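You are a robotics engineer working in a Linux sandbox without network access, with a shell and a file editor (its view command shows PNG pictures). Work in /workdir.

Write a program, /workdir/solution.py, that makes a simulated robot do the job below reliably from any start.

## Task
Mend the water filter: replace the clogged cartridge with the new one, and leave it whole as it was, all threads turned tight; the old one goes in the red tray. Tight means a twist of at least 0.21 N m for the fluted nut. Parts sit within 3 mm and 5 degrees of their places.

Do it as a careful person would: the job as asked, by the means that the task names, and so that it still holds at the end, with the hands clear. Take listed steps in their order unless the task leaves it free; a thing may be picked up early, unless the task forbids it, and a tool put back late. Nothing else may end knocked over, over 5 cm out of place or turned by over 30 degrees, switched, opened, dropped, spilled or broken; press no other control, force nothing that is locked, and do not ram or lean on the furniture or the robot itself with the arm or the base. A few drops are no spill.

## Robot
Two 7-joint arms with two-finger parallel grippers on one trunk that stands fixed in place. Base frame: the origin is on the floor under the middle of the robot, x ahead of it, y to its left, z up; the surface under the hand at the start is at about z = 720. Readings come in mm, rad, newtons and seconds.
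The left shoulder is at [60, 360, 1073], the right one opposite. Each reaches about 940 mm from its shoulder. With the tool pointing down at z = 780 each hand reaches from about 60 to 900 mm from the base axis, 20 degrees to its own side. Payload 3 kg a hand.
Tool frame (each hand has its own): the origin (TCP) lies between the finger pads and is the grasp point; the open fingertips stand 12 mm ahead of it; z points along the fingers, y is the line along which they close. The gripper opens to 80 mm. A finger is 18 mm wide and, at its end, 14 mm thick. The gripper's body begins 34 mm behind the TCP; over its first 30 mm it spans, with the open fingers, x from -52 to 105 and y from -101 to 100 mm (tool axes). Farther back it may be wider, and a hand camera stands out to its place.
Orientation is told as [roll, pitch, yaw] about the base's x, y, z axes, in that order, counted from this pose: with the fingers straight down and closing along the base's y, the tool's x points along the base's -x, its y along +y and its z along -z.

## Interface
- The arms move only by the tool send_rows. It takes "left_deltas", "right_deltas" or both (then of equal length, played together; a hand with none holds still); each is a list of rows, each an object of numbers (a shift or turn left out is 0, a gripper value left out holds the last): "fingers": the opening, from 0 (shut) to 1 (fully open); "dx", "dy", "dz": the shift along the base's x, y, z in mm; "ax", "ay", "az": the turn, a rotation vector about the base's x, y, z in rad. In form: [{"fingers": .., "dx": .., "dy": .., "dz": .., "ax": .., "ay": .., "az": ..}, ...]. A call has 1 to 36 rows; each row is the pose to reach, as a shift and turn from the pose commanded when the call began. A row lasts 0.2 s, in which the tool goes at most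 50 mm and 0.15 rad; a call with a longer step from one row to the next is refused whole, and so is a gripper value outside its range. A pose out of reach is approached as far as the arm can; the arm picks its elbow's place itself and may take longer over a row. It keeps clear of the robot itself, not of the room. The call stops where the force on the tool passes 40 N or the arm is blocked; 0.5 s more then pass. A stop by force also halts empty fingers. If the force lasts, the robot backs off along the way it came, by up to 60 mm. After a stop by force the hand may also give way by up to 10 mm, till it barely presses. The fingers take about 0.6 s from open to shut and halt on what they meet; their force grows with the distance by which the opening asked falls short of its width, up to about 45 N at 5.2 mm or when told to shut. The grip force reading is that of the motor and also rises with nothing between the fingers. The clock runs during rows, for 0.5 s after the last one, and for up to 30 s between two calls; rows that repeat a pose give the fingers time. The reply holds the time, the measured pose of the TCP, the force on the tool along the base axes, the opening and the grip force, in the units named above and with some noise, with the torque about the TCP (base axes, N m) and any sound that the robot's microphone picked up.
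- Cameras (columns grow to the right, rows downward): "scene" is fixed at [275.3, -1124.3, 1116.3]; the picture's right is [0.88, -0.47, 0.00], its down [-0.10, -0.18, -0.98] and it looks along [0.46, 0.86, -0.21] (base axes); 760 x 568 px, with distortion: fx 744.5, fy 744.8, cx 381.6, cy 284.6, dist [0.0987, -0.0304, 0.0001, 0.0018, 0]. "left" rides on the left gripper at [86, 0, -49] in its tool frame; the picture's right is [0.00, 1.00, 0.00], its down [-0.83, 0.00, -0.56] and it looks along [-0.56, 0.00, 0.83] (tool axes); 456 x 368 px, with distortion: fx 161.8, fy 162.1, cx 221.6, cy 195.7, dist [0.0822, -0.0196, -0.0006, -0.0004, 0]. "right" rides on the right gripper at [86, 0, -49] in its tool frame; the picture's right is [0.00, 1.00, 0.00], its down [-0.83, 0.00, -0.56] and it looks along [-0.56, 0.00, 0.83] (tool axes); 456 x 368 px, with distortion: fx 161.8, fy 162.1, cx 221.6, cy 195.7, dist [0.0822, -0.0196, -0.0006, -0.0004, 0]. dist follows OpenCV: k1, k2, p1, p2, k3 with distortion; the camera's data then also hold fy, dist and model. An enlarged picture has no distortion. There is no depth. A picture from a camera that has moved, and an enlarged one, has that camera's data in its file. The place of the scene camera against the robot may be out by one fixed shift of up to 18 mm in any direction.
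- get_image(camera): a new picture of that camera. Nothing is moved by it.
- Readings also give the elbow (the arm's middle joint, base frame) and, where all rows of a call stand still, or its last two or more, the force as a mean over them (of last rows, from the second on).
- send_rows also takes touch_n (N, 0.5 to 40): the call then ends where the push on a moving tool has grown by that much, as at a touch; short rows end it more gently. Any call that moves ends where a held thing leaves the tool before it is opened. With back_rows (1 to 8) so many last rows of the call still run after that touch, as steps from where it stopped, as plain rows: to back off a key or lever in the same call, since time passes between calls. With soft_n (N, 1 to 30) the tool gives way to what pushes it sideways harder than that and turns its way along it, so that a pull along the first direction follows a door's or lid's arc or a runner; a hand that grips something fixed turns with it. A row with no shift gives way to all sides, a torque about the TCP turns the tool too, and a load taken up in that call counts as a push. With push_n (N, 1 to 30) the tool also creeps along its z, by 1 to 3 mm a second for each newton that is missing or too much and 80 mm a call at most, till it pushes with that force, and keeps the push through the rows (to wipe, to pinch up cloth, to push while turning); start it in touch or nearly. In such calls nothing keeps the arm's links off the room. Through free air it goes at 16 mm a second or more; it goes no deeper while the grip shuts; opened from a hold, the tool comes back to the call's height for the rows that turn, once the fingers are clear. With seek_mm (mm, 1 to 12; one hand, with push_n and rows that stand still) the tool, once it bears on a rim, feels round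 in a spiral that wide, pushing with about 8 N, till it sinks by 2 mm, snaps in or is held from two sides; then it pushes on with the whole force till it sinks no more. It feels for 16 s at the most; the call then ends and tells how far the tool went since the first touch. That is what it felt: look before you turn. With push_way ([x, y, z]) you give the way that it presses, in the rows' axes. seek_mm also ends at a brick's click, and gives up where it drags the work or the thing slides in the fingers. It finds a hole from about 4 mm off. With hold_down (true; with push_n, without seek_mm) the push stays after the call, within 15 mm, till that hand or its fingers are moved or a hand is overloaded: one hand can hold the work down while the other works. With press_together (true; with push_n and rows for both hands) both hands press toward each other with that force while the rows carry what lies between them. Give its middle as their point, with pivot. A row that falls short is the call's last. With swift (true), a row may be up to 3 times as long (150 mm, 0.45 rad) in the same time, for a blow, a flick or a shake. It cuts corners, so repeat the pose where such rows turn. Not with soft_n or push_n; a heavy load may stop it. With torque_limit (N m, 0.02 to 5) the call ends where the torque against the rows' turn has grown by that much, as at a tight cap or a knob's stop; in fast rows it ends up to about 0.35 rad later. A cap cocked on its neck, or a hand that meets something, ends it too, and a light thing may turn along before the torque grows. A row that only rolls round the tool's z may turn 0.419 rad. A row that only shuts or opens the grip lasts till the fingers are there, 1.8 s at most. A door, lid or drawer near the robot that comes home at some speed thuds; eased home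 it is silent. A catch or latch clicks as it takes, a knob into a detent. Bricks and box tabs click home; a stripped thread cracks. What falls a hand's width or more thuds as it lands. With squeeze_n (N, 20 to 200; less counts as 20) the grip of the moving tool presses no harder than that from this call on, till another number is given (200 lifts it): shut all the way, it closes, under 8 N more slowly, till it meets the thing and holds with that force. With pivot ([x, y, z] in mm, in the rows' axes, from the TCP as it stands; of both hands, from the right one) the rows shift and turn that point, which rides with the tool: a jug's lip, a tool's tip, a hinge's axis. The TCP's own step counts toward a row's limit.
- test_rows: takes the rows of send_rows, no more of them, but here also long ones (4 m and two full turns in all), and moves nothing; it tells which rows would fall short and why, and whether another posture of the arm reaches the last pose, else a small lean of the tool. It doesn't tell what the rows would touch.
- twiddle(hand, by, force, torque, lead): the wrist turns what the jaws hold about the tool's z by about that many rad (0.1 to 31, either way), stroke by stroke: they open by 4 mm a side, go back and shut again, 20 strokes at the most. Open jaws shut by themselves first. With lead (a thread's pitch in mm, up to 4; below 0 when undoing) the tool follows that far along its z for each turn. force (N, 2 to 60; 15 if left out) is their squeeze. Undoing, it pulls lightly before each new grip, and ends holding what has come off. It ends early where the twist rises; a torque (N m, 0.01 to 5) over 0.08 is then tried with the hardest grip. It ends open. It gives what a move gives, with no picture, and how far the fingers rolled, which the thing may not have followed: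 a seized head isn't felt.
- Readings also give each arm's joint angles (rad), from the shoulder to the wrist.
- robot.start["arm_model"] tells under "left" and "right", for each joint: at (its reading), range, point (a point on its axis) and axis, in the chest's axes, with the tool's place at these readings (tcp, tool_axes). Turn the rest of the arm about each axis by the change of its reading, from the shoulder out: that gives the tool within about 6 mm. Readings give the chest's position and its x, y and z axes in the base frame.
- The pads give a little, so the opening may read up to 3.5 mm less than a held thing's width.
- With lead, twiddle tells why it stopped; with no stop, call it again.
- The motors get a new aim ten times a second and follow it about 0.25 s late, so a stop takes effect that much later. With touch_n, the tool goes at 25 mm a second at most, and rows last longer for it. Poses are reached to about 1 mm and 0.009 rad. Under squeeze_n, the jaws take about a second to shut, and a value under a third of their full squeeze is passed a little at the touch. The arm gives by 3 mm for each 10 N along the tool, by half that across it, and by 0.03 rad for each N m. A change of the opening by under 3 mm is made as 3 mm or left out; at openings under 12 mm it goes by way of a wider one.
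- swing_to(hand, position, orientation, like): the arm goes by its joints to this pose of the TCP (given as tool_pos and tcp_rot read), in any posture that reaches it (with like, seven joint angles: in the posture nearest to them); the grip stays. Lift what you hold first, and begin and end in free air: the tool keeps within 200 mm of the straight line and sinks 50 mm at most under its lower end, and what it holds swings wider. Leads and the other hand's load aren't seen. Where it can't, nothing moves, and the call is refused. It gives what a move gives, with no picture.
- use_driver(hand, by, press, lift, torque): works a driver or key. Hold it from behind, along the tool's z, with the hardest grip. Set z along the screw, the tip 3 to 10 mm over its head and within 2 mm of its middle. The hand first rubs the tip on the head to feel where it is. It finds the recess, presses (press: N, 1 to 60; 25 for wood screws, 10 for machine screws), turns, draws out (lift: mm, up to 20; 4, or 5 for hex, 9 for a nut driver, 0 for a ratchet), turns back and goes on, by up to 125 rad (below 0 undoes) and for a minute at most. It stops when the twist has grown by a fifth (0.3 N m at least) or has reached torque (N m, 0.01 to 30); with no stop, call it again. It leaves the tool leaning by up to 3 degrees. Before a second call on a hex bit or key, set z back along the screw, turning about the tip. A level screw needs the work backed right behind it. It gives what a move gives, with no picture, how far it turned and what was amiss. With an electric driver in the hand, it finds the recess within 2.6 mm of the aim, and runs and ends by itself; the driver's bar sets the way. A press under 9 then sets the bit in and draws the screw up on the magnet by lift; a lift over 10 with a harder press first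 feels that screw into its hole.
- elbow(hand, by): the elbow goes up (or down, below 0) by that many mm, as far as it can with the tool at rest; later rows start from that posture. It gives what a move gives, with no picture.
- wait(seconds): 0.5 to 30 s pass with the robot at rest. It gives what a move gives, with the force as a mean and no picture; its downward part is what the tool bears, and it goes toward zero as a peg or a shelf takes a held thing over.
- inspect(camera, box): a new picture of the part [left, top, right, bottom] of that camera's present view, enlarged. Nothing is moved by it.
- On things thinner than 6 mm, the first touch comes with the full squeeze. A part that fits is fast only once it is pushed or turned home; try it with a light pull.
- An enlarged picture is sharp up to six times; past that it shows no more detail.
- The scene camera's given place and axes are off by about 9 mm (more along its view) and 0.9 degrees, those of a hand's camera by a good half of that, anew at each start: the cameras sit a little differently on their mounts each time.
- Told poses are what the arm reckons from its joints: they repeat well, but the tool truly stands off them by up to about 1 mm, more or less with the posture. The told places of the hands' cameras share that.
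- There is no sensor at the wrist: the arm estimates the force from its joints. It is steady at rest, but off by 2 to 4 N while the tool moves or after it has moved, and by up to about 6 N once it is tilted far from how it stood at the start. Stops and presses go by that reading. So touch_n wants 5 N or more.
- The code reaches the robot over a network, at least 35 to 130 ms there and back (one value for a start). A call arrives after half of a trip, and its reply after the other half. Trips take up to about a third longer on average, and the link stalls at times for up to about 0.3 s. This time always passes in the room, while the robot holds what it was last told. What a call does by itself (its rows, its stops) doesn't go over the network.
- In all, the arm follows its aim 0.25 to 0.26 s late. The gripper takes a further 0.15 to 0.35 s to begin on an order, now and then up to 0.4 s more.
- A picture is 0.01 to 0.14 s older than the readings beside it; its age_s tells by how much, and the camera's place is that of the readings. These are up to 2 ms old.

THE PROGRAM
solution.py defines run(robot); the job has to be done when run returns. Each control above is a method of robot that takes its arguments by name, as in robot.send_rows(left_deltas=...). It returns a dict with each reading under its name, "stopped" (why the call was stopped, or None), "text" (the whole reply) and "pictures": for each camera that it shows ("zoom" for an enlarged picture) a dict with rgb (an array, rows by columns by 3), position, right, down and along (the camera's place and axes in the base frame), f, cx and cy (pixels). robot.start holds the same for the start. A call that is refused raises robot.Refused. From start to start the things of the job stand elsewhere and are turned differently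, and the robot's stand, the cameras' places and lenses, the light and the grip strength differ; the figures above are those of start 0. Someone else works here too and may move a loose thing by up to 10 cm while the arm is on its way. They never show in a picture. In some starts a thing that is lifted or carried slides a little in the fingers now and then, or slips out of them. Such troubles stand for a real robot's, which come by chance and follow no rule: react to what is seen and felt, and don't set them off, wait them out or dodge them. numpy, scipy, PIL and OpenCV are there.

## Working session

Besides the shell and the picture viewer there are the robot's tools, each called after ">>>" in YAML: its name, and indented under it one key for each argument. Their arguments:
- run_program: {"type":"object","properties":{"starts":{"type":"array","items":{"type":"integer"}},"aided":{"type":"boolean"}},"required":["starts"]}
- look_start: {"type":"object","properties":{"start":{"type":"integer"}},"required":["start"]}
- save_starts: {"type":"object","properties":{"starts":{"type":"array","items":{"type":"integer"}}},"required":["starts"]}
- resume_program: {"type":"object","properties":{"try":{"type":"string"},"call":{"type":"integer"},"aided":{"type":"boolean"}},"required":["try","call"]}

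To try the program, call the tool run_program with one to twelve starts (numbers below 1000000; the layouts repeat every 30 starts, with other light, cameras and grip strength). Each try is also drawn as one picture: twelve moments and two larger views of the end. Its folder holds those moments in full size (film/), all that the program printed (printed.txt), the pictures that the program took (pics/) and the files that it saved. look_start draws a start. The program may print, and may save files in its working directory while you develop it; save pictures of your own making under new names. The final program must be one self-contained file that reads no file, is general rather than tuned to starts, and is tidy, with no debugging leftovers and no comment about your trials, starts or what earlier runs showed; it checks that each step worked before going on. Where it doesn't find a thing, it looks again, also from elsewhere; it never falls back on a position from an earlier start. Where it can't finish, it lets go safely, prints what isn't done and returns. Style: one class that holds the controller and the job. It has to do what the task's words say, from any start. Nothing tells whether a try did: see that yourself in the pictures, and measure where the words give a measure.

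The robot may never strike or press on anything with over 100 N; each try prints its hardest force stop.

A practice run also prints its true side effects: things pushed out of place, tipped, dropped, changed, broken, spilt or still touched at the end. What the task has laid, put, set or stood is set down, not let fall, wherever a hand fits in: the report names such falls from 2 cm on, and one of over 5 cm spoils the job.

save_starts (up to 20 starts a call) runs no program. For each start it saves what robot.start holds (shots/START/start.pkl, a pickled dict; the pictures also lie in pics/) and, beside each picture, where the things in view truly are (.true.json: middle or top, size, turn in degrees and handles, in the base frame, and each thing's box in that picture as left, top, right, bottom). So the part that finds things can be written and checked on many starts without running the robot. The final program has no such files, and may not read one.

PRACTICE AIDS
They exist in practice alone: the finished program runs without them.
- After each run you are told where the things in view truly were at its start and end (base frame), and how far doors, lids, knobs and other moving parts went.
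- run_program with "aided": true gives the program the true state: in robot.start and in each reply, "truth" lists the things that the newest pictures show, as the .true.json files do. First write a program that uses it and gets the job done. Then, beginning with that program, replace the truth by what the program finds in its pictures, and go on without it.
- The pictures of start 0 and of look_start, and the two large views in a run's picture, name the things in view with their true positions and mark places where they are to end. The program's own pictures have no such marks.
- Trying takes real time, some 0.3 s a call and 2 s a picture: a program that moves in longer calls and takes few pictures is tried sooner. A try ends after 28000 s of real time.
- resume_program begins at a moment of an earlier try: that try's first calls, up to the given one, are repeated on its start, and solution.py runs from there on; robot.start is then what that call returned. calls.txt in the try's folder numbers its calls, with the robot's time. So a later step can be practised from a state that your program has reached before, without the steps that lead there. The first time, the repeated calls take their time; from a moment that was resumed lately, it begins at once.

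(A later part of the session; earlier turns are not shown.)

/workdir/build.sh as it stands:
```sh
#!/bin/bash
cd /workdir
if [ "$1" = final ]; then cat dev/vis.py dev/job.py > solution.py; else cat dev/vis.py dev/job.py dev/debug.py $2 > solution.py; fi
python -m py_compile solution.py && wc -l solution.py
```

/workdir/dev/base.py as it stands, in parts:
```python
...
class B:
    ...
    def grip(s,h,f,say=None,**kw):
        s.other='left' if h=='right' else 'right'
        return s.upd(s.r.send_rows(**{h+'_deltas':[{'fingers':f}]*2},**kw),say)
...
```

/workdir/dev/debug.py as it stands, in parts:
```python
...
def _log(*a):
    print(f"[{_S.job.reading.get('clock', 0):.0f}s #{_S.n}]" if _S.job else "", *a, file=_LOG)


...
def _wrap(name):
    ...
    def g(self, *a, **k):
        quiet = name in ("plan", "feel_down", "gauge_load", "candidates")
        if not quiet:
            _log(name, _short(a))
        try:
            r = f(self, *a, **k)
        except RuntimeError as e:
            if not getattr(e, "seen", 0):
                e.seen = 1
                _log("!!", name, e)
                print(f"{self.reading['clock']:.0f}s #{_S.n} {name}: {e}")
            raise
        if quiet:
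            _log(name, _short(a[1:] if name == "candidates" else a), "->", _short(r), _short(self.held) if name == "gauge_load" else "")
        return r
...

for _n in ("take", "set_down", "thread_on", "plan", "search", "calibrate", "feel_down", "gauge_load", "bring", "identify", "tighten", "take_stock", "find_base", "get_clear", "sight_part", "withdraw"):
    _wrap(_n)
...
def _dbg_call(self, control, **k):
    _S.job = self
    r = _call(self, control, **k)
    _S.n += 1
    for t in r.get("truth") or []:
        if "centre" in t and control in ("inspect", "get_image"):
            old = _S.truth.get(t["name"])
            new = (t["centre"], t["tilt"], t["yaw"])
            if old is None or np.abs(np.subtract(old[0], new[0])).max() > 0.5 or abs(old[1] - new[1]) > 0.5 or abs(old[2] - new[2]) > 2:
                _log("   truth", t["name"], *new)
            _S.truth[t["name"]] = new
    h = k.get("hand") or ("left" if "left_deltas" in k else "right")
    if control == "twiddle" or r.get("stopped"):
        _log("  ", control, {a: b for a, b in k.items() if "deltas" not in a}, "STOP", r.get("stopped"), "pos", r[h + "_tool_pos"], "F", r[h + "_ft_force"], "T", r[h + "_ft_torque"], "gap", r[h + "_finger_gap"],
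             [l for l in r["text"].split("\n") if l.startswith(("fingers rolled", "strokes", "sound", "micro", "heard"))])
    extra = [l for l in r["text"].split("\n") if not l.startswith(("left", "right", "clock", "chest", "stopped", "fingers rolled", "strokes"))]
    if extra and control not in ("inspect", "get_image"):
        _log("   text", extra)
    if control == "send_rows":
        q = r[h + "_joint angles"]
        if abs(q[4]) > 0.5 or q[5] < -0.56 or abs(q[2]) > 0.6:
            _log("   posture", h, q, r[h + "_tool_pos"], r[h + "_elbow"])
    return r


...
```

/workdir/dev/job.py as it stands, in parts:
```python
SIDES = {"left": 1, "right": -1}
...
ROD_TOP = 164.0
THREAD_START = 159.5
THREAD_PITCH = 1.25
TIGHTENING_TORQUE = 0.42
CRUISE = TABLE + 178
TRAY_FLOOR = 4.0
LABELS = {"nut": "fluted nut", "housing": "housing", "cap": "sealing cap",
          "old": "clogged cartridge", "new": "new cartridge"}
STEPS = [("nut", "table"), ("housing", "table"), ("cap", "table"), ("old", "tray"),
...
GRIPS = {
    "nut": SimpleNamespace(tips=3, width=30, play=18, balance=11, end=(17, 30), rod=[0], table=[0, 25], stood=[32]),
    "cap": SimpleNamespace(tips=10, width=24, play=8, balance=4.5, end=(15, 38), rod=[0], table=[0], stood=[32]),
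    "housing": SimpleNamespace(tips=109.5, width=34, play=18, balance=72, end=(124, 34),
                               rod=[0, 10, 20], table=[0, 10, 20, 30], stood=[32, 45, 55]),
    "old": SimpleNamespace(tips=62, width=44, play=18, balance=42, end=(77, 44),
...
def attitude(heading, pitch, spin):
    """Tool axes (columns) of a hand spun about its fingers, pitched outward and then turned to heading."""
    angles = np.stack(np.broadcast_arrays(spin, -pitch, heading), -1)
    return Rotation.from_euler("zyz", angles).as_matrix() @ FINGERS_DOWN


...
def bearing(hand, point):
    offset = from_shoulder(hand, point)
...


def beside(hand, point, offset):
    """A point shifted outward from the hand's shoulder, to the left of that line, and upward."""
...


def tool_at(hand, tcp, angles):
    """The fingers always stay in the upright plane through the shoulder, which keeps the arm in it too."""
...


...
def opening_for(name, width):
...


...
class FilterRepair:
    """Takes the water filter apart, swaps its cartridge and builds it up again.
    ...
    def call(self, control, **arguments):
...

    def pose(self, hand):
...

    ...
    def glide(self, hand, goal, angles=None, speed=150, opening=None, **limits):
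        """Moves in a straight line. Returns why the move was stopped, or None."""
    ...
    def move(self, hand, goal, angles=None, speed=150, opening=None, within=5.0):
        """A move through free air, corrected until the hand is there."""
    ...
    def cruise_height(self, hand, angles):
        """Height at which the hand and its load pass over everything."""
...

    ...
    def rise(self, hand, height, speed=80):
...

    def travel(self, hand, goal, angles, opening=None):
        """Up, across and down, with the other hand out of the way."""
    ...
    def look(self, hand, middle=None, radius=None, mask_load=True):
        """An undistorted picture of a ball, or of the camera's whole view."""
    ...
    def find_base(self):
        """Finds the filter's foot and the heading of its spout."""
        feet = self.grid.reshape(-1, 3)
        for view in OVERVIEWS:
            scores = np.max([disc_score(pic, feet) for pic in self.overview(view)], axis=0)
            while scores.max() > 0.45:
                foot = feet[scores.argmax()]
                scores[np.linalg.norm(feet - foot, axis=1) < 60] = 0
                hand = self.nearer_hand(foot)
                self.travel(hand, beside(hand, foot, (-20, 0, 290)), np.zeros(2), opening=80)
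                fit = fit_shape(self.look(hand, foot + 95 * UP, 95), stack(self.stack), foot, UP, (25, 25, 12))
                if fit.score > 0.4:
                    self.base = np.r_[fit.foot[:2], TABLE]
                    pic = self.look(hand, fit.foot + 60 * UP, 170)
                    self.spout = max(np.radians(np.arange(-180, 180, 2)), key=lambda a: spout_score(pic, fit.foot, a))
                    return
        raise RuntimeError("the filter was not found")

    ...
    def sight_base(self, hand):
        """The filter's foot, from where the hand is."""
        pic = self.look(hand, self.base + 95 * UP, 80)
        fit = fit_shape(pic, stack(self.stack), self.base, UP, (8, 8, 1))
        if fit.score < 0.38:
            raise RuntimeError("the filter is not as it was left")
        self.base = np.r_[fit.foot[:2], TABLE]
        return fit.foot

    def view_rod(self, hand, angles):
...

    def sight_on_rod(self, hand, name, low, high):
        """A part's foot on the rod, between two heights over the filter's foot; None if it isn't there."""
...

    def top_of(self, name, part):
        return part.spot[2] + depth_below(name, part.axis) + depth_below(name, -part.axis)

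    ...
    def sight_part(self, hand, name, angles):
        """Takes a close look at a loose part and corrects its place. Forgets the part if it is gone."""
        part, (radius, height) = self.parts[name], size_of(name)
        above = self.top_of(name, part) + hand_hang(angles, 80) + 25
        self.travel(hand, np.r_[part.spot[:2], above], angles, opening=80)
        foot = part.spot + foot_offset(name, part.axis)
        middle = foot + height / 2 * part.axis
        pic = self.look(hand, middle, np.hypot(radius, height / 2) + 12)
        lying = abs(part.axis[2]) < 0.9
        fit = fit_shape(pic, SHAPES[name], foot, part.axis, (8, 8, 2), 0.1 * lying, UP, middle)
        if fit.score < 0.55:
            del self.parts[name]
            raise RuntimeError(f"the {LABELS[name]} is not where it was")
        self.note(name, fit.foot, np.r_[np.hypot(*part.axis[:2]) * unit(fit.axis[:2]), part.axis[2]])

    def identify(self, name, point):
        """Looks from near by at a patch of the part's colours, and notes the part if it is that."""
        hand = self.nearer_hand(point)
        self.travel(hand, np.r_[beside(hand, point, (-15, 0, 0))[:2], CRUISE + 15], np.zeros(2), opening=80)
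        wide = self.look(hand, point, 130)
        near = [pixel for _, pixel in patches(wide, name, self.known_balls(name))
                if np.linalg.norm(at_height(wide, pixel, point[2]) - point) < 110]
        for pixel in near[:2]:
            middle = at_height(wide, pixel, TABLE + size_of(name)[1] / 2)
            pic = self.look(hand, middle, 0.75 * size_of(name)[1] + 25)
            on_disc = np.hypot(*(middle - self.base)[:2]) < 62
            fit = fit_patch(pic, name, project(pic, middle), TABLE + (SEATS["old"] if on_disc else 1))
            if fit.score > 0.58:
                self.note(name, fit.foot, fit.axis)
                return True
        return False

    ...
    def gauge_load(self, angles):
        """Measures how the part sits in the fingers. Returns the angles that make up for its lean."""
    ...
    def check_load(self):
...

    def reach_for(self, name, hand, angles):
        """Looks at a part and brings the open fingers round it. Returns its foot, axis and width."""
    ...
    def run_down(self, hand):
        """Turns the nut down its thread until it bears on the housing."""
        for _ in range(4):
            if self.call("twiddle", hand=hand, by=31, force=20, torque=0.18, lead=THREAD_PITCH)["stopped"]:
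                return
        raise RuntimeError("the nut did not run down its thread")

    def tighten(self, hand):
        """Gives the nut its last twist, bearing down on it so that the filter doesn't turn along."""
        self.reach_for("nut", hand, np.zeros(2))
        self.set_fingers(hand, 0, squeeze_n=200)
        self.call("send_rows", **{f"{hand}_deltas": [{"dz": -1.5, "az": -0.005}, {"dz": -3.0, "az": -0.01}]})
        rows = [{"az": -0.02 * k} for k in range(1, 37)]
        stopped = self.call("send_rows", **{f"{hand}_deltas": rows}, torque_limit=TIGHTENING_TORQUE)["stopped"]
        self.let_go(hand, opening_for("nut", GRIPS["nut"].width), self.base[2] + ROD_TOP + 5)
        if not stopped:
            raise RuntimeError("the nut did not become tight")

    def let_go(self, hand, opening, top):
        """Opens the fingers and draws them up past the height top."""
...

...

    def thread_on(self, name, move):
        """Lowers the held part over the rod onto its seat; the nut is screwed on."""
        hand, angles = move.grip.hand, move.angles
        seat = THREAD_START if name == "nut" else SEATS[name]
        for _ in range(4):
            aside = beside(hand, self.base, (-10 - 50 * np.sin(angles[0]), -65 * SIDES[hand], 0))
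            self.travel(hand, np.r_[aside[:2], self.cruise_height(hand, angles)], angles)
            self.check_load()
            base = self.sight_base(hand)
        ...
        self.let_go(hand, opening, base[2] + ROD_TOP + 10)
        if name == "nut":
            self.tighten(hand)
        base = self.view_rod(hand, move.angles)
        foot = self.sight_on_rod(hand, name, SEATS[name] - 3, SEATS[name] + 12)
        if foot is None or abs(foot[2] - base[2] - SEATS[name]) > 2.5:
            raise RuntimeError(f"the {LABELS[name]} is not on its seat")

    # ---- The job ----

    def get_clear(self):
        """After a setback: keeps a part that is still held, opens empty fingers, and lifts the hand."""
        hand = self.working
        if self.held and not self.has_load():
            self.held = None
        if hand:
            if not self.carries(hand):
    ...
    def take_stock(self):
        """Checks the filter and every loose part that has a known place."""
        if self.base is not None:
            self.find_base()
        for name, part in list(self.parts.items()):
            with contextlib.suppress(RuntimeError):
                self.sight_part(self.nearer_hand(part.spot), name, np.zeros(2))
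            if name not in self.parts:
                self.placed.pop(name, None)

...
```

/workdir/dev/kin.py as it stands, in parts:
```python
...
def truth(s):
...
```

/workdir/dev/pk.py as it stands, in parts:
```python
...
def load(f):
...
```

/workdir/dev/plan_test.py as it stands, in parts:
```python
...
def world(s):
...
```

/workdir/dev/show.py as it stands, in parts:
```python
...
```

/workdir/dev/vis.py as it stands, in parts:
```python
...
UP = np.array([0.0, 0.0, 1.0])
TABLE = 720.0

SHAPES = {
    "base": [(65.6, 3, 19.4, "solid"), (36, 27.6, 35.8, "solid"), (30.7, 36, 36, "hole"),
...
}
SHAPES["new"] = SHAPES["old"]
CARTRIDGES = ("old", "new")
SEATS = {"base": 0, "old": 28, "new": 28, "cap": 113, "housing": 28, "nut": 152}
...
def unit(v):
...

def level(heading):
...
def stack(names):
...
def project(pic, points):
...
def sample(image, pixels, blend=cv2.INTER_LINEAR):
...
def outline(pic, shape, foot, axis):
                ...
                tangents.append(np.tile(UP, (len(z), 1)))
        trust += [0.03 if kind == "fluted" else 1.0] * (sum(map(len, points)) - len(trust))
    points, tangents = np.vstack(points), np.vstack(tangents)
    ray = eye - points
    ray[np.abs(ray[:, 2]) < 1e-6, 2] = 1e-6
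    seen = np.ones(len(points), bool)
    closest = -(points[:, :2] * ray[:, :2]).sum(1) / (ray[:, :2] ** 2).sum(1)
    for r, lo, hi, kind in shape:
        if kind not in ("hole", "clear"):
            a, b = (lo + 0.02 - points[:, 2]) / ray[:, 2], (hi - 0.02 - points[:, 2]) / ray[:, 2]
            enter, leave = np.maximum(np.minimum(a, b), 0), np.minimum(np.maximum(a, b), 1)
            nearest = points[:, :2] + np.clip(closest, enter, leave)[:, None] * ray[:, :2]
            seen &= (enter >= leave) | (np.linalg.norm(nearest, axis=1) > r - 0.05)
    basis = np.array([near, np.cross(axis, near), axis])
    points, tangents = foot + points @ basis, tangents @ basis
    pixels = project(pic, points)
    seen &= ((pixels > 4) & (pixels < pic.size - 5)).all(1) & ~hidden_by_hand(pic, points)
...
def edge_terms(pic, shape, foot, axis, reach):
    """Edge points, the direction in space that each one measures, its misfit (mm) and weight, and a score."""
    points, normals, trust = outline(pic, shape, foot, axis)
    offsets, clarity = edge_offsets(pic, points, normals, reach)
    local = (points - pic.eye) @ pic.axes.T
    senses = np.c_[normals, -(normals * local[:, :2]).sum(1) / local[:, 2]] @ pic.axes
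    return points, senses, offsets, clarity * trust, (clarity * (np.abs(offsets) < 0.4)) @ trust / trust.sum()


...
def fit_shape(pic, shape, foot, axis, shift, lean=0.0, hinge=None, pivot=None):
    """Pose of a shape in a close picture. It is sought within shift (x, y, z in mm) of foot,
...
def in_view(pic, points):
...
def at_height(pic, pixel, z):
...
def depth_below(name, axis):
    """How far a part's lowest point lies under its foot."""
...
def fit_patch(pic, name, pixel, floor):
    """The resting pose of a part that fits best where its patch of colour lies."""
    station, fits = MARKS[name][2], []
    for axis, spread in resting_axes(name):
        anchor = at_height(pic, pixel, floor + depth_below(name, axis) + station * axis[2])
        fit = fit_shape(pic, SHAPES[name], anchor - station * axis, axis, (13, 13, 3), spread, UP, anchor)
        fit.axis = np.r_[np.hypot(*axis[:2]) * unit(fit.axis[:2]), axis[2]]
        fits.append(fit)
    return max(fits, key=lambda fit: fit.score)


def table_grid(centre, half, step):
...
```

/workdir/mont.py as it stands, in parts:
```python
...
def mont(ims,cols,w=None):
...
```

View /tmp/a.png

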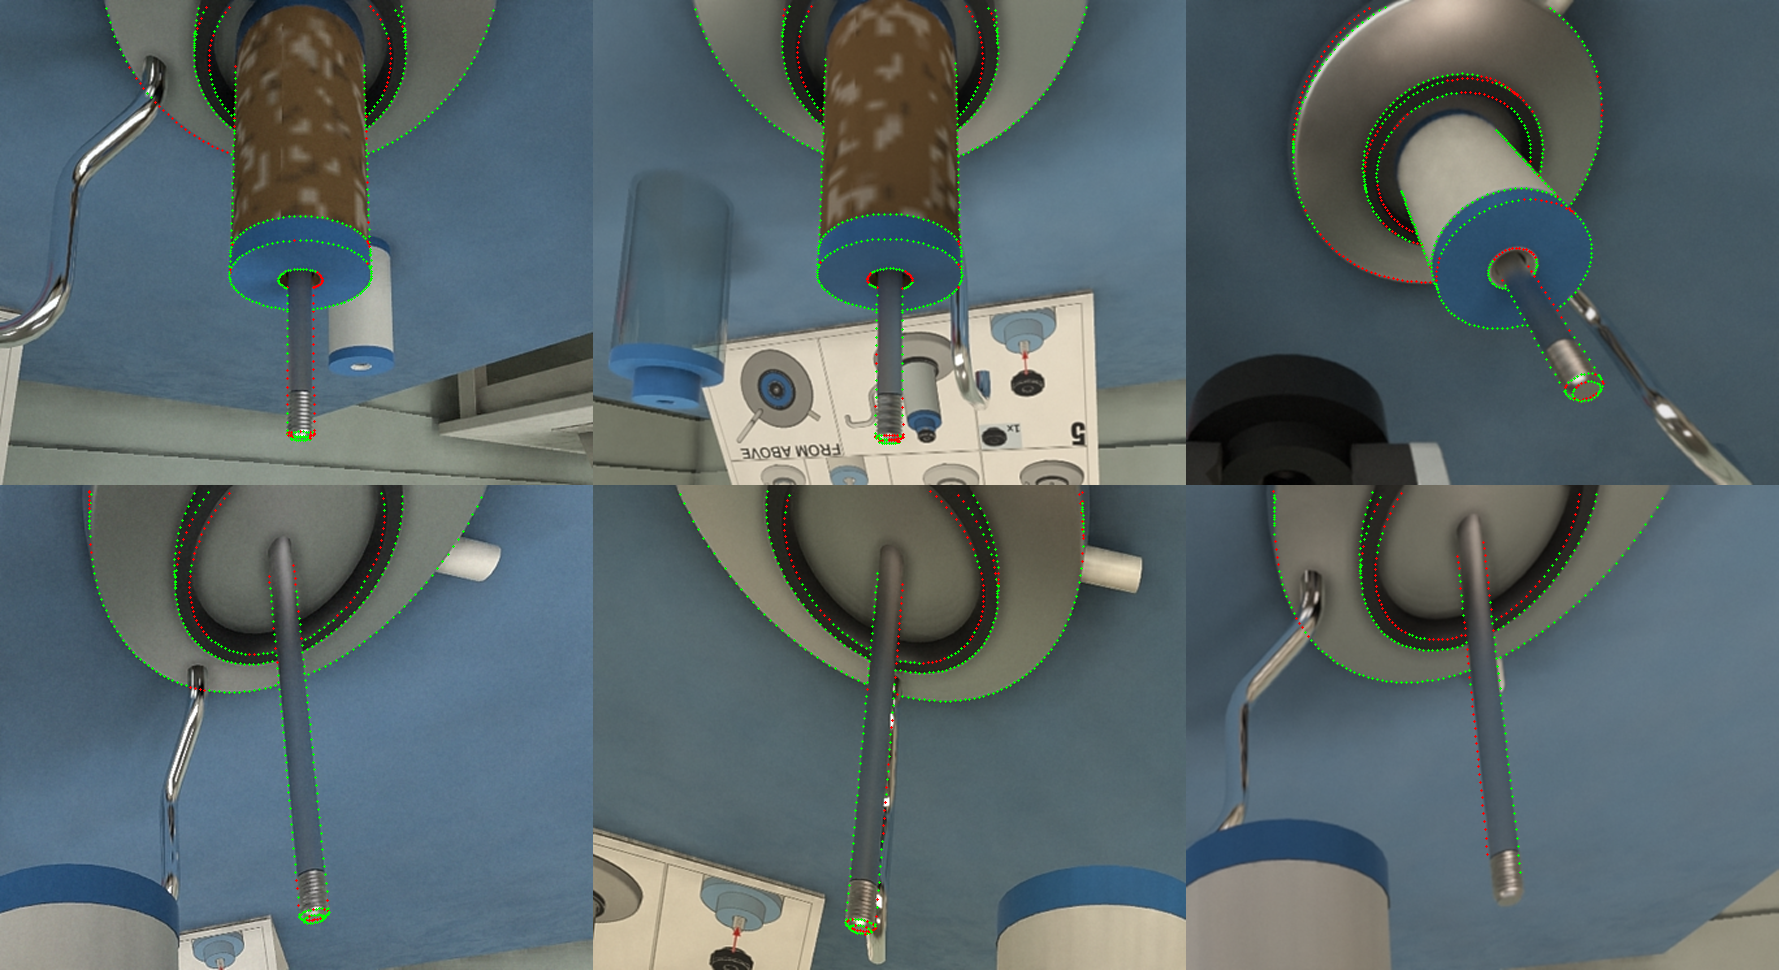

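```bash
cd /workdir/dev; python - <<'EOF'
from pk import *
from kin import truth
np.set_printoptions(precision=1)
for r in sorted(glob.glob('/workdir/runs/013_*')):
    s=int(r.split('start')[1]); T=np.r_[truth(s)['fluted nut']['centre'][:2],720]
    out=[]
    for f in sorted(glob.glob(r+'/p*.pkl'))[:(200 if s==18 else 6)]:
        n=int(f[-7:-4])
        if n>262: break
        p=load(f)
        if abs(p.tcp[2]-1010)<2 and p.f>230:
            c=V.at_height(p,p.centre,815); c[2]=720
            fit=V.fit_shape(p,V.stack(['base','old','cap','housing','nut']),c,V.UP,(25,25,12))
            out.append(f"p{n} d{np.linalg.norm(c-T):.0f} {fit.score:.2f}"+(f" {fit.foot-T}" if np.linalg.norm(c-T)<50 else ''))
    print(s,' | '.join(out))
EOF
```

```text
0 p10 d68 0.19 | p11 d68 0.15
11 p9 d70 0.17 | p10 d70 0.11
13 p9 d63 0.16 | p10 d64 0.13
17 p9 d386 0.23 | p11 d72 0.17 | p12 d72 0.12
18 p9 d64 0.15 | p11 d408 0.22 | p13 d206 0.26 | p15 d335 0.06 | p17 d229 0.11 | p20 d223 0.07 | p22 d557 0.09 | p25 d257 0.17 | p27 d242 0.06 | p30 d550 0.09 | p33 d298 0.11 | p35 d221 0.08 | p37 d398 0.05 | p40 d242 0.06 | p42 d538 0.13 | p45 d279 0.06 | p47 d329 0.18 | p49 d449 0.19 | p52 d563 0.13 | p54 d216 0.13 | p61 d72 0.15 | p64 d201 0.06 | p67 d222 0.07 | p70 d560 0.13 | p73 d261 0.05 | p75 d209 0.28 | p78 d267 0.05 | p80 d574 0.12 | p82 d226 0.07 | p85 d255 0.20 | p87 d215 0.09 | p90 d532 0.12 | p92 d206 0.07 | p95 d576 0.08 | p97 d348 0.16 | p99 d391 0.26 | p107 d62 0.15 | p109 d420 0.31 | p111 d267 0.21 | p113 d211 0.19 | p115 d219 0.06 | p118 d234 0.08 | p120 d228 0.07 | p123 d375 0.27 | p126 d241 0.06 | p129 d311 0.21 | p131 d255 0.05 | p133 d570 0.09 | p136 d272 0.09 | p139 d338 0.07 | p141 d402 0.06 | p144 d494 0.09 | p152 d63 0.14 | p154 d420 0.24 | p156 d201 0.26 | p158 d334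 0.05 | p160 d230 0.10 | p163 d224 0.08 | p166 d245 0.06 | p168 d258 0.17 | p171 d561 0.10 | p173 d225 0.07 | p176 d223 0.09 | p178 d393 0.06 | p180 d297 0.12 | p183 d541 0.16 | p186 d329 0.17 | p189 d549 0.11 | p192 d378 0.28 | p194 d284 0.06 | p197 d560 0.15 | p199 d305 0.06 | p201 d215 0.14 | p203 d259 0.08 | p210 d67 0.14 | p213 d200 0.07 | p215 d563 0.16 | p218 d262 0.06 | p220 d227 0.06 | p222 d208 0.28 | p225 d218 0.05 | p227 d265 0.07 | p230 d211 0.09 | p233 d570 0.10 | p236 d595 0.06 | p238 d264 0.21 | p241 d530 0.14 | p243 d203 0.06 | p246 d420 0.33 | p248 d350 0.19 | p250 d465 0.12 | p258 d421 0.31 | p260 d61 0.16 | p261 d61 0.13
2 p10 d65 0.14 | p11 d65 0.13
22 p10 d45 0.12 [37.9 -0.4 -9.3] | p11 d45 0.11 [38.4 -1.8 -7.9]
27 p10 d62 0.15 | p11 d62 0.14
29 p10 d56 0.20 | p11 d56 0.14
5 p10 d55 0.12 | p11 d55 0.11
```

```bash
cd /workdir/dev; cat > fb.py <<'EOF'
from pk import *
from kin import truth
np.set_printoptions(precision=1)
for r in sorted(glob.glob('/workdir/runs/013_*')):
    s=int(r.split('start')[1]); T=np.r_[truth(s)['fluted nut']['centre'][:2],720]
    out=[]; worst=0
    for f in sorted(glob.glob(r+'/p*.pkl'))[:(200 if s==18 else 6)]:
        n=int(f[-7:-4])
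        if n>262: break
        p=load(f)
        if abs(p.tcp[2]-1010)<2 and p.f>230:
            c=V.beside('left' if V.bearing('left',p.tcp)*0+abs(V.attitude(V.bearing('left',p.tcp),0,0)-p.tool).max()<.05 else 'right',p.tcp,(20,0,0)); c[2]=720
            fit=V.fit_shape(p,V.stack(['base','old','cap','housing','nut']),c,V.UP,(25,25,12))
            if np.linalg.norm(c-T)<50: out.append(f"p{n} d{np.linalg.norm(c-T):.0f} {fit.score:.2f} {fit.foot-T}")
            else: worst=max(worst,fit.score)
    print(s,' | '.join(out),worst)
EOF
python fb.py;  python show.py /tmp/a.png 013_start18:6 013_start18:7 013_start18:9 013_start18:61 013_start18:260 013_start18:109
```

```text
0 p10 d13 0.44 [ 0.3 -9.5  0.3] | p11 d13 0.32 [ -0.2 -11.   -1.6] 0
11 p9 d12 0.67 [ 5.8 -1.2  1.4] | p10 d12 0.57 [ 5.8 -1.5  1.8] 0
13 p9 d4 0.55 [ 4.3  1.7 -0.3] | p10 d4 0.46 [4.2 1.4 0.2] 0
17 p11 d12 0.55 [ 4.7 -6.6  3.9] | p12 d12 0.48 [ 4.8 -6.9  3.9] 0.2772759325541667
18 p9 d11 0.39 [ 9.1  4.4 -6.7] | p61 d12 0.42 [ 9.1  4.5 -6.4] | p107 d20 0.39 [ 9.4  4.4 -6.4] | p152 d10 0.39 [ 9.4  4.5 -6.1] | p210 d7 0.40 [ 9.4  4.4 -6. ] | p260 d20 0.40 [ 9.5  4.7 -6.3] | p261 d20 0.33 [ 9.5  4.2 -6. ] 0.6818714443188322
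2 p10 d9 0.55 [-6.5 -7.8 12.2] | p11 d9 0.45 [-7.1 -7.9 13.1] 0
22 p10 d16 0.60 [-1.8  6.5 -1.9] | p11 d16 0.48 [-2.   6.3 -2.7] 0
27 p10 d9 0.64 [ 0.6 -4.1 -4.8] | p11 d9 0.51 [ 0.5 -4.  -4.8] 0
29 p10 d3 0.59 [-1.3  0.1 -0.8] | p11 d3 0.53 [-1.1 -0.  -1.2] 0
5 p10 d5 0.51 [ 5.9  2.2 -6.9] | p11 d5 0.42 [ 5.7  2.3 -6.6] 0Traceback (most recent call last):
  File "/workdir/dev/show.py", line 8, in <module>
    d=pickle.load(open(f'/workdir/runs/{r}/p{int(n):03d}.pkl','rb')); im=cv2.resize(d['rgb'][...,::-1],None,fx=1.5,fy=1.5,interpolation=cv2.INTER_CUBIC)
                  ~~~~^^^^^^^^^^^^^^^^^^^^^^^^^^^^^^^^^^^^^^^^^^^^^
FileNotFoundError: [Errno 2] No such file or directory: '/workdir/runs/013_start18/p006.pkl'
```

```bash
cd /workdir/dev; sed -i 's/c,V.UP,(25,25,12))/c,V.UP,(25,25,12),0.019)/; s/else: worst=max(worst,fit.score)/elif fit.score>.35: out.append(f"FALSE p{n} {fit.score:.2f} {fit.foot} n={len(V.outline(p,V.stack([*V.SEATS][:2]+[*V.SEATS][3:]),fit.foot,V.UP)[0])}")/' fb.py; python fb.py;  python show.py /tmp/a.png 013_start18:5 013_start18:7 013_start18:9 013_start18:61 013_start18:260 013_start18:109; ls ../runs/013_start18/p00*
```

```text
0 p10 d13 0.67 [ -0.4 -11.1  -0. ] | p11 d13 0.57 [ -0.6 -11.4  -0. ] 0
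11 p9 d12 0.70 [ 6.  -1.6  1.1] | p10 d12 0.63 [ 6.2 -1.8  0.8] 0
13 p9 d4 0.69 [5.  1.2 0.9] | p10 d4 0.58 [5.2 0.9 0.8] 0
17 p11 d12 0.69 [ 5.4 -7.3  4.1] | p12 d12 0.63 [ 5.6 -7.4  3.9] 0
18 p9 d11 0.68 [ 9.5  3.4 -2.8] | FALSE p42 0.51 [842.7 489.9 719.1] n=39 | p61 d12 0.68 [ 9.6  3.6 -2.8] | FALSE p70 0.41 [840.3 501.7 719.1] n=49 | FALSE p99 0.57 [ 865.5 -346.4  721.3] n=43 | p107 d20 0.69 [ 9.9  3.3 -2.9] | p152 d10 0.68 [ 9.8  3.5 -2.7] | FALSE p183 0.54 [843.2 492.2 719.2] n=39 | p210 d7 0.66 [ 9.8  3.5 -2.6] | FALSE p215 0.40 [841.3 502.6 719. ] n=60 | FALSE p246 0.48 [ 866.6 -350.7  721.1] n=49 | p260 d20 0.69 [10.   3.7 -2.9] | p261 d20 0.60 [10.   3.5 -2.9] 0
2 p10 d9 0.69 [-6.6 -8.9 11.4] | p11 d9 0.60 [-7.  -8.8 11.4] 0
22 p10 d16 0.66 [-2.   6.2 -2.8] | p11 d16 0.55 [-2.1  6.  -3.6] 0
27 p10 d9 0.63 [ 0.9 -4.2 -4.6] | p11 d9 0.52 [ 0.9 -4.2 -4.9] 0
29 p10 d3 0.70 [-1.   0.7 -0.2] | p11 d3 0.61 [-1.   0.5 -0.3] 0
5 p10 d5 0.64 [ 6.2  2.9 -6. ] | p11 d5 0.54 [ 6.2  2.8 -6.3] 0
../runs/013_start18/p004.pkl
../runs/013_start18/p007.pkl
../runs/013_start18/p009.pklTraceback (most recent call last):
  File "/workdir/dev/show.py", line 8, in <module>
    d=pickle.load(open(f'/workdir/runs/{r}/p{int(n):03d}.pkl','rb')); im=cv2.resize(d['rgb'][...,::-1],None,fx=1.5,fy=1.5,interpolation=cv2.INTER_CUBIC)
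                  ~~~~^^^^^^^^^^^^^^^^^^^^^^^^^^^^^^^^^^^^^^^^^^^^^
FileNotFoundError: [Errno 2] No such file or directory: '/workdir/runs/013_start18/p005.pkl'
```

```bash
cd /workdir/dev; python - <<'EOF'
from plan_test import *
ims=[]
g=V.table_grid(V.WORK_CENTRE,V.WORK_HALF,3)
for s in range(30):
    j=world(s); im=np.zeros(g.shape,np.float32); best=np.full(g.shape[:2],1e9)
    for p in j.pics:
        d=np.linalg.norm(g-p.eye,axis=2)+1e9*~V.in_view(p,g); m=d<best; best=np.minimum(best,d)
        im[m]=V.sample(p.rgb.astype(np.float32),V.project(p,g))[m]
    im=np.ascontiguousarray(im[::-1,::-1,::-1].astype(np.uint8)); cv2.putText(im,str(s),(5,25),0,.8,(0,255,255),2); ims.append(im)
cv2.imwrite('/tmp/a.png',mont(ims,4))
EOF
```

```text
(no output)
```

View /tmp/a.png

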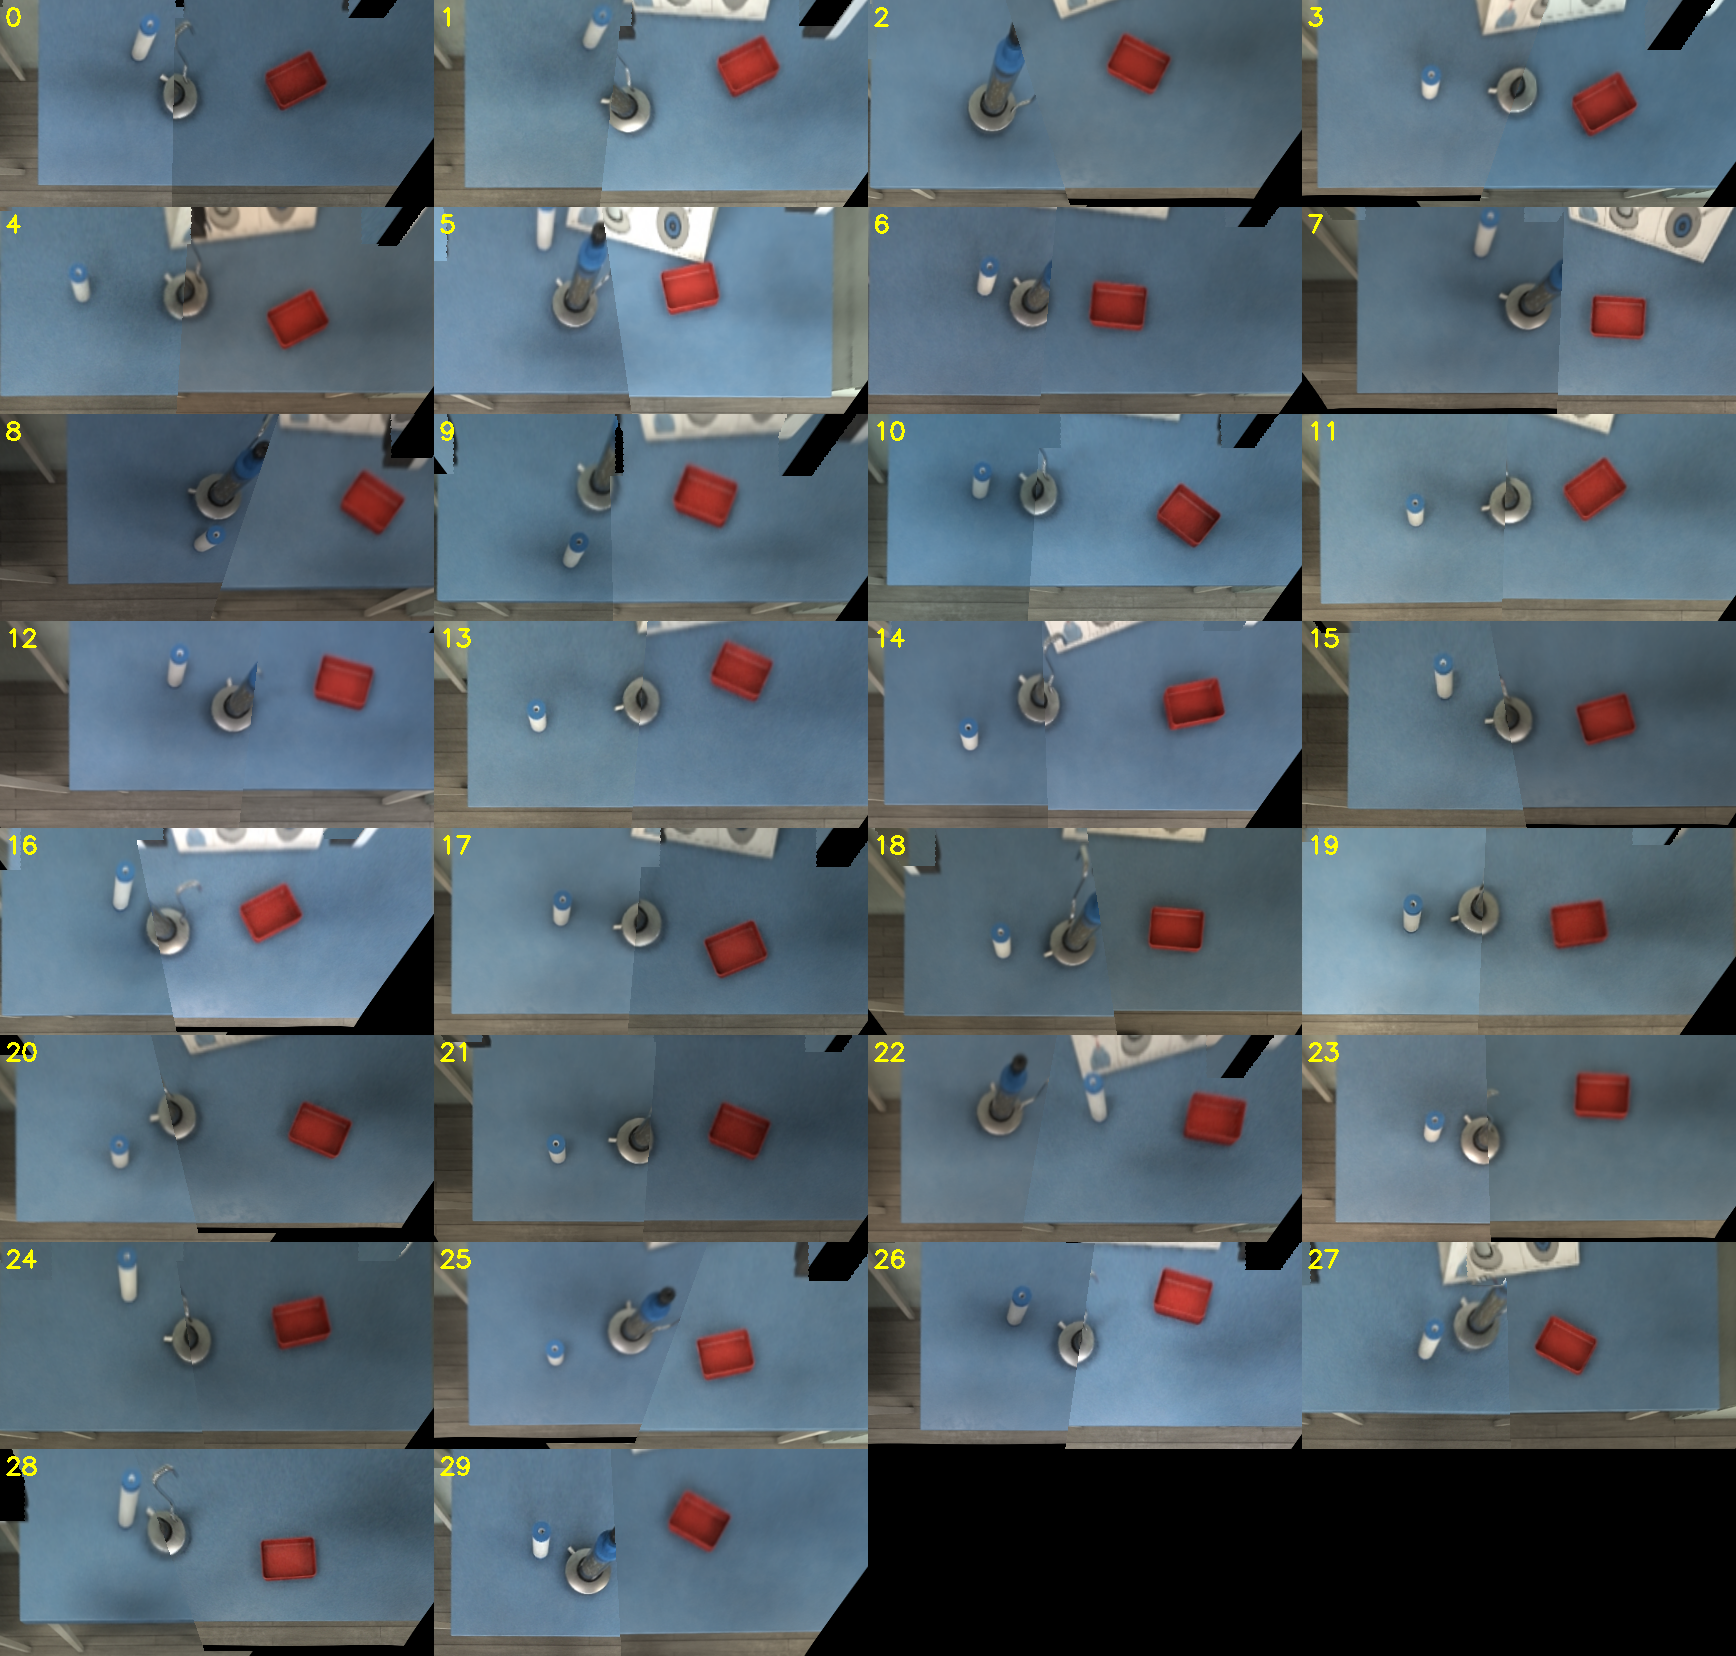

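```bash
cd /workdir/dev; python - <<'EOF'
s=open('vis.py').read()
a=s.index('SHAPES = {'); b=s.index('SHAPES["new"]')
s=s[:a]+'''# Each part is a pile of rings about its axis: radius, bottom, top and kind. A "line" is a circle on a face.
SHAPES = {
    "base": [(65.5, 3, 19.4, "solid"), (35.9, 28.2, 35.9, "solid"), (30.8, 36, 36, "line"),
             (4, 28, 162.8, "solid"), (3, 164, 164, "line")],
    "old": [(22.3, 0, 7.35, "solid"), (22, 7.35, 77.65, "solid"), (22.3, 77.65, 85, "solid"),
            (7, 0, 0, "line"), (7, 85, 85, "line")],
    "cap": [(19, 0, 9, "solid"), (12, 9, 14, "solid"), (5.1, 0, 0, "line"), (5.1, 14, 14, "line")],
    "housing": [(29, 0, 100, "clear"), (29, 100, 108, "solid"), (17, 108, 124, "solid"), (5, 124, 124, "line")],
    "nut": [(9.25, 0, 6, "solid"), (14.8, 6.2, 15.4, "fluted"), (13.76, 17, 17, "line"),
            (5.2, 0, 0, "line"), (5.2, 17, 17, "line"), (4.3, 16.3, 16.3, "line")],
}
'''+s[b:]
s=s.replace('("hole", "clear")','("line", "clear")')
s=s.replace('''    return points, senses, offsets, clarity * trust, (clarity * (np.abs(offsets) < 0.4)) @ trust / trust.sum()
''','''    score = (clarity * (np.abs(offsets) < 0.4)) @ trust / max(trust.sum(), 100)
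    return points, senses, offsets, clarity * trust, score
''')
s=s.replace('''        fit.axis = np.r_[np.hypot(*axis[:2]) * unit(fit.axis[:2]), axis[2]]
        fits.append(fit)
''','''        fit.axis = np.r_[np.hypot(*axis[:2]) * unit(fit.axis[:2]), axis[2]]
        fit.score -= 0.08 * max(abs(fit.foot[2] - depth_below(name, axis) - floor) - 2, 0)
        fits.append(fit)
''')
open('vis.py','w').write(s)

s=open('job.py').read()
s=s.replace('TIGHTENING_TORQUE = 0.42','TIGHTENING_TORQUE = 0.45')
s=s.replace('''            while scores.max() > 0.45:
                foot = feet[scores.argmax()]
                scores[np.linalg.norm(feet - foot, axis=1) < 60] = 0
''','''            scores[feet[:, 0] > 930] = 0
            for _ in range(3):
                foot = feet[scores.argmax()]
                scores[np.linalg.norm(feet - foot, axis=1) < 60] = 0
''')
s=s.replace('''                fit = fit_shape(self.look(hand, foot + 95 * UP, 95), stack(self.stack), foot, UP, (25, 25, 12))
''','''                pic = self.look(hand, foot + 95 * UP, 95)
                fit = fit_shape(pic, stack(self.stack), foot, UP, (25, 25, 12), 0.015)
''')
s=s.replace("pic = self.look(hand, self.base + 95 * UP, 80)","pic = self.look(hand, self.base + 85 * UP, 95)")
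s=s.replace('''        if self.base is not None:
            self.find_base()
''','''        with contextlib.suppress(RuntimeError):
            self.find_base()
''')
s=s.replace('''            fit = fit_patch(pic, name, project(pic, middle), TABLE + (SEATS["old"] if on_disc else 1))''','''            fit = fit_patch(pic, name, project(pic, middle), self.floor_at(middle))''')
s=s.replace('''            on_disc = np.hypot(*(middle - self.base)[:2]) < 62
''','')
s=s.replace('''    def top_of(self, name, part):''','''    def over_tray(self, point, inset=0):
        middle, heading = self.tray
        return (np.abs(level(heading + np.array([0, np.pi / 2])) @ (point - middle)) < TRAY_HALF - inset).all()

    def floor_at(self, point):
        """The height of what a part rests on at a point: the filter's disc, the tray or the table."""
        if np.hypot(*(point - self.base)[:2]) < 62:
            return TABLE + SEATS["old"]
        return TABLE + TRAY_FLOOR * self.over_tray(point)

    def top_of(self, name, part):''')
s=s.replace('TRAY_FLOOR = 4.0\n','TRAY_FLOOR = 4.0\nTRAY_HALF = np.array([72.0, 52.0])\n')
s=s.replace('''        if fit.score < 0.55:
            del self.parts[name]''','''        if fit.score < 0.55 or abs(fit.foot[2] - foot[2]) > 4:
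            del self.parts[name]''')

a=s.index('    def thread_on(self, name, move):'); b=s.index('    # ---- The job ----')
s=s[:a]+'''    def slide_down(self, hand, goal, entry):
        """Lowers a part along the rod. At the height entry it meets the tip, and feels for its hole if need be."""
        for force in (7, 12, 20):
            self.glide(hand, goal - 4 * UP, speed=15, touch_n=force)
            self.check_load()
            if self.pose(hand)[0][2] > entry - 2.5:
                self.call("send_rows", **{f"{hand}_deltas": [{}] * 2}, push_n=8, seek_mm=3, push_way=[0, 0, -1])
            position = self.pose(hand)[0]
            if position[2] < goal[2] + 2:
                return True
            goal = np.r_[position[:2], goal[2]]
        return False

    def thread_on(self, name, move):
        """Lowers the held part over the rod onto its seat; the nut is screwed on."""
        hand, angles = move.grip.hand, move.angles
        seat = THREAD_START if name == "nut" else SEATS[name]
        for _ in range(3):
            aside = beside(hand, self.base, (-10 - 50 * np.sin(angles[0]), -65 * SIDES[hand], 0))
            self.travel(hand, np.r_[aside[:2], self.cruise_height(hand, angles)], angles)
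            self.check_load()
            base = self.sight_base(hand)
            angles = self.gauge_load(move.angles)
            tcp = base + seat * UP - tool_at(hand, base, angles) @ self.held.foot
            entry = tcp + (ROD_TOP - seat) * UP
            self.move(hand, entry + 13 * UP, angles, speed=100)
            self.move(hand, entry + 8 * UP, angles, speed=30, within=0.3)
            if self.slide_down(hand, tcp, entry[2]):
                break
            self.rise(hand, entry[2] + 13, speed=30)
        else:
            raise RuntimeError(f"the {LABELS[name]} does not go over the rod")
        self.stack.append(name)
        self.let_go(hand, opening_for(name, self.held.width), base[2] + ROD_TOP + 10)
        if name == "nut":
            self.run_down(hand)
            self.tighten(hand)
        base = self.view_rod(hand, move.angles)
        foot = self.sight_on_rod(hand, name, SEATS[name] - 3, SEATS[name] + 12)
        if foot is None or abs(foot[2] - base[2] - SEATS[name]) > 2.2:
            raise RuntimeError(f"the {LABELS[name]} is not on its seat")

'''+s[b:]
s=s.replace('''        """Turns the nut down its thread until it bears on the housing."""
        for _ in range(4):
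            if self.call("twiddle", hand=hand, by=31, force=20, torque=0.18, lead=THREAD_PITCH)["stopped"]:
                return
        raise RuntimeError("the nut did not run down its thread")
''','''        """Turns the nut down its thread until it bears on the housing."""
        self.reach_for("nut", hand, np.zeros(2))
        for _ in range(4):
            if self.call("twiddle", hand=hand, by=31, force=20, torque=0.18, lead=THREAD_PITCH)["stopped"]:
                return self.let_go(hand, opening_for("nut", GRIPS["nut"].width), self.base[2] + ROD_TOP + 10)
        raise RuntimeError("the nut did not run down its thread")
''')
s=s.replace('''        if not stopped:
            raise RuntimeError("the nut did not become tight")''','''        if "torque" not in (stopped or ""):
            raise RuntimeError("the nut did not become tight")''')
open('job.py','w').write(s)
d=open('debug.py').read()
d=d.replace('''if control == "twiddle" or r.get("stopped"):''','''if control == "twiddle" or r.get("stopped") or "seek_mm" in k:''')
d=d.replace('"sight_part", "withdraw")','"sight_part", "withdraw", "slide_down")').replace('''("plan", "feel_down", "gauge_load", "candidates")''','''("plan", "feel_down", "gauge_load", "slide_down")''')
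open('debug.py','w').write(d)
EOF
cat > hook.py <<'EOF'


import os as _os, random as _random
_START = int(_os.getcwd().split("start")[-1])
_R = _random.Random(_START * 7 + _SEED)
_inner = FilterRepair.call
_count = {}


def _hook_call(self, control, **k):
    key = next((a for a in k if a.endswith("_deltas")), None)
    if control == "send_rows" and self.held and key.startswith(self.held.grip.hand) and "touch_n" not in k:
        rows = k[key]
        last = rows[-1]
        if np.linalg.norm([last.get(a, 0) for a in ("dx", "dy", "dz")]) > 40:
            tag = (self.held.name, "on" if self.placed.get("old") == "tray" else "off")
            _count[tag] = _count.get(tag, 0) + 1
            spec = _DROPS.get(_START, {}).get(tag)
            if spec and spec[0] == _count[tag]:
                n = max(1, int(spec[1] * len(rows)))
                rows = [dict(r) for r in rows[:n + 2]]
                rows[max(0, n - 3)]["fingers"] = min(1, (self.held.width + 12) / 80)
                rows += [dict(rows[-1], fingers=min(1, (self.held.width + 12) / 80))] * 2
                _inner(self, control, **{key: rows[:36]})
                r = _inner(self, control, **{key: [{"fingers": 0.0}] * 2})
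                _log("   FORCED DROP", tag, spec, r[key[:-7] + "_tool_pos"], r[key[:-7] + "_finger_gap"])
                r = dict(r, stopped="the held thing left the tool")
                return r
    return _inner(self, control, **k)


FilterRepair.call = _hook_call
_gauge = FilterRepair.gauge_load


def _hook_gauge(self, angles):
    r = _gauge(self, angles)
    bias = _BIAS.get(_START)
    if bias and self.placed.get("old") == "tray":
        self.held.foot = self.held.foot + np.array([bias[0], bias[1], 0]) @ (attitude(0.0, *angles) @ np.diag([1, 1, 1]))
    return r


FilterRepair.gauge_load = _hook_gauge
EOF
cat > /tmp/cfg.py <<'EOF'

_SEED = 0
_BIAS = {1: (1.5, 0), 3: (-1.5, 1), 4: (0, -2.2), 6: (2, 1.5)}
_DROPS = {
 8: {("nut", "off"): (1, 0.7), ("new", "on"): (1, 0.6)},
 10: {("cap", "off"): (2, 0.7), ("housing", "on"): (1, 0.6)},
 12: {("housing", "off"): (2, 0.8), ("cap", "on"): (2, 0.3)},
 14: {("old", "off"): (2, 0.4), ("nut", "on"): (2, 0.4)},
 15: {("nut", "off"): (2, 0.5), ("new", "on"): (2, 0.4)},
 16: {("cap", "off"): (2, 0.3), ("new", "on"): (3, 0.5)},
}
EOF
cat /tmp/cfg.py hook.py > /tmp/extra.py; cd ..; ./build.sh x /tmp/extra.py
```

```text
1454 solution.py
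```

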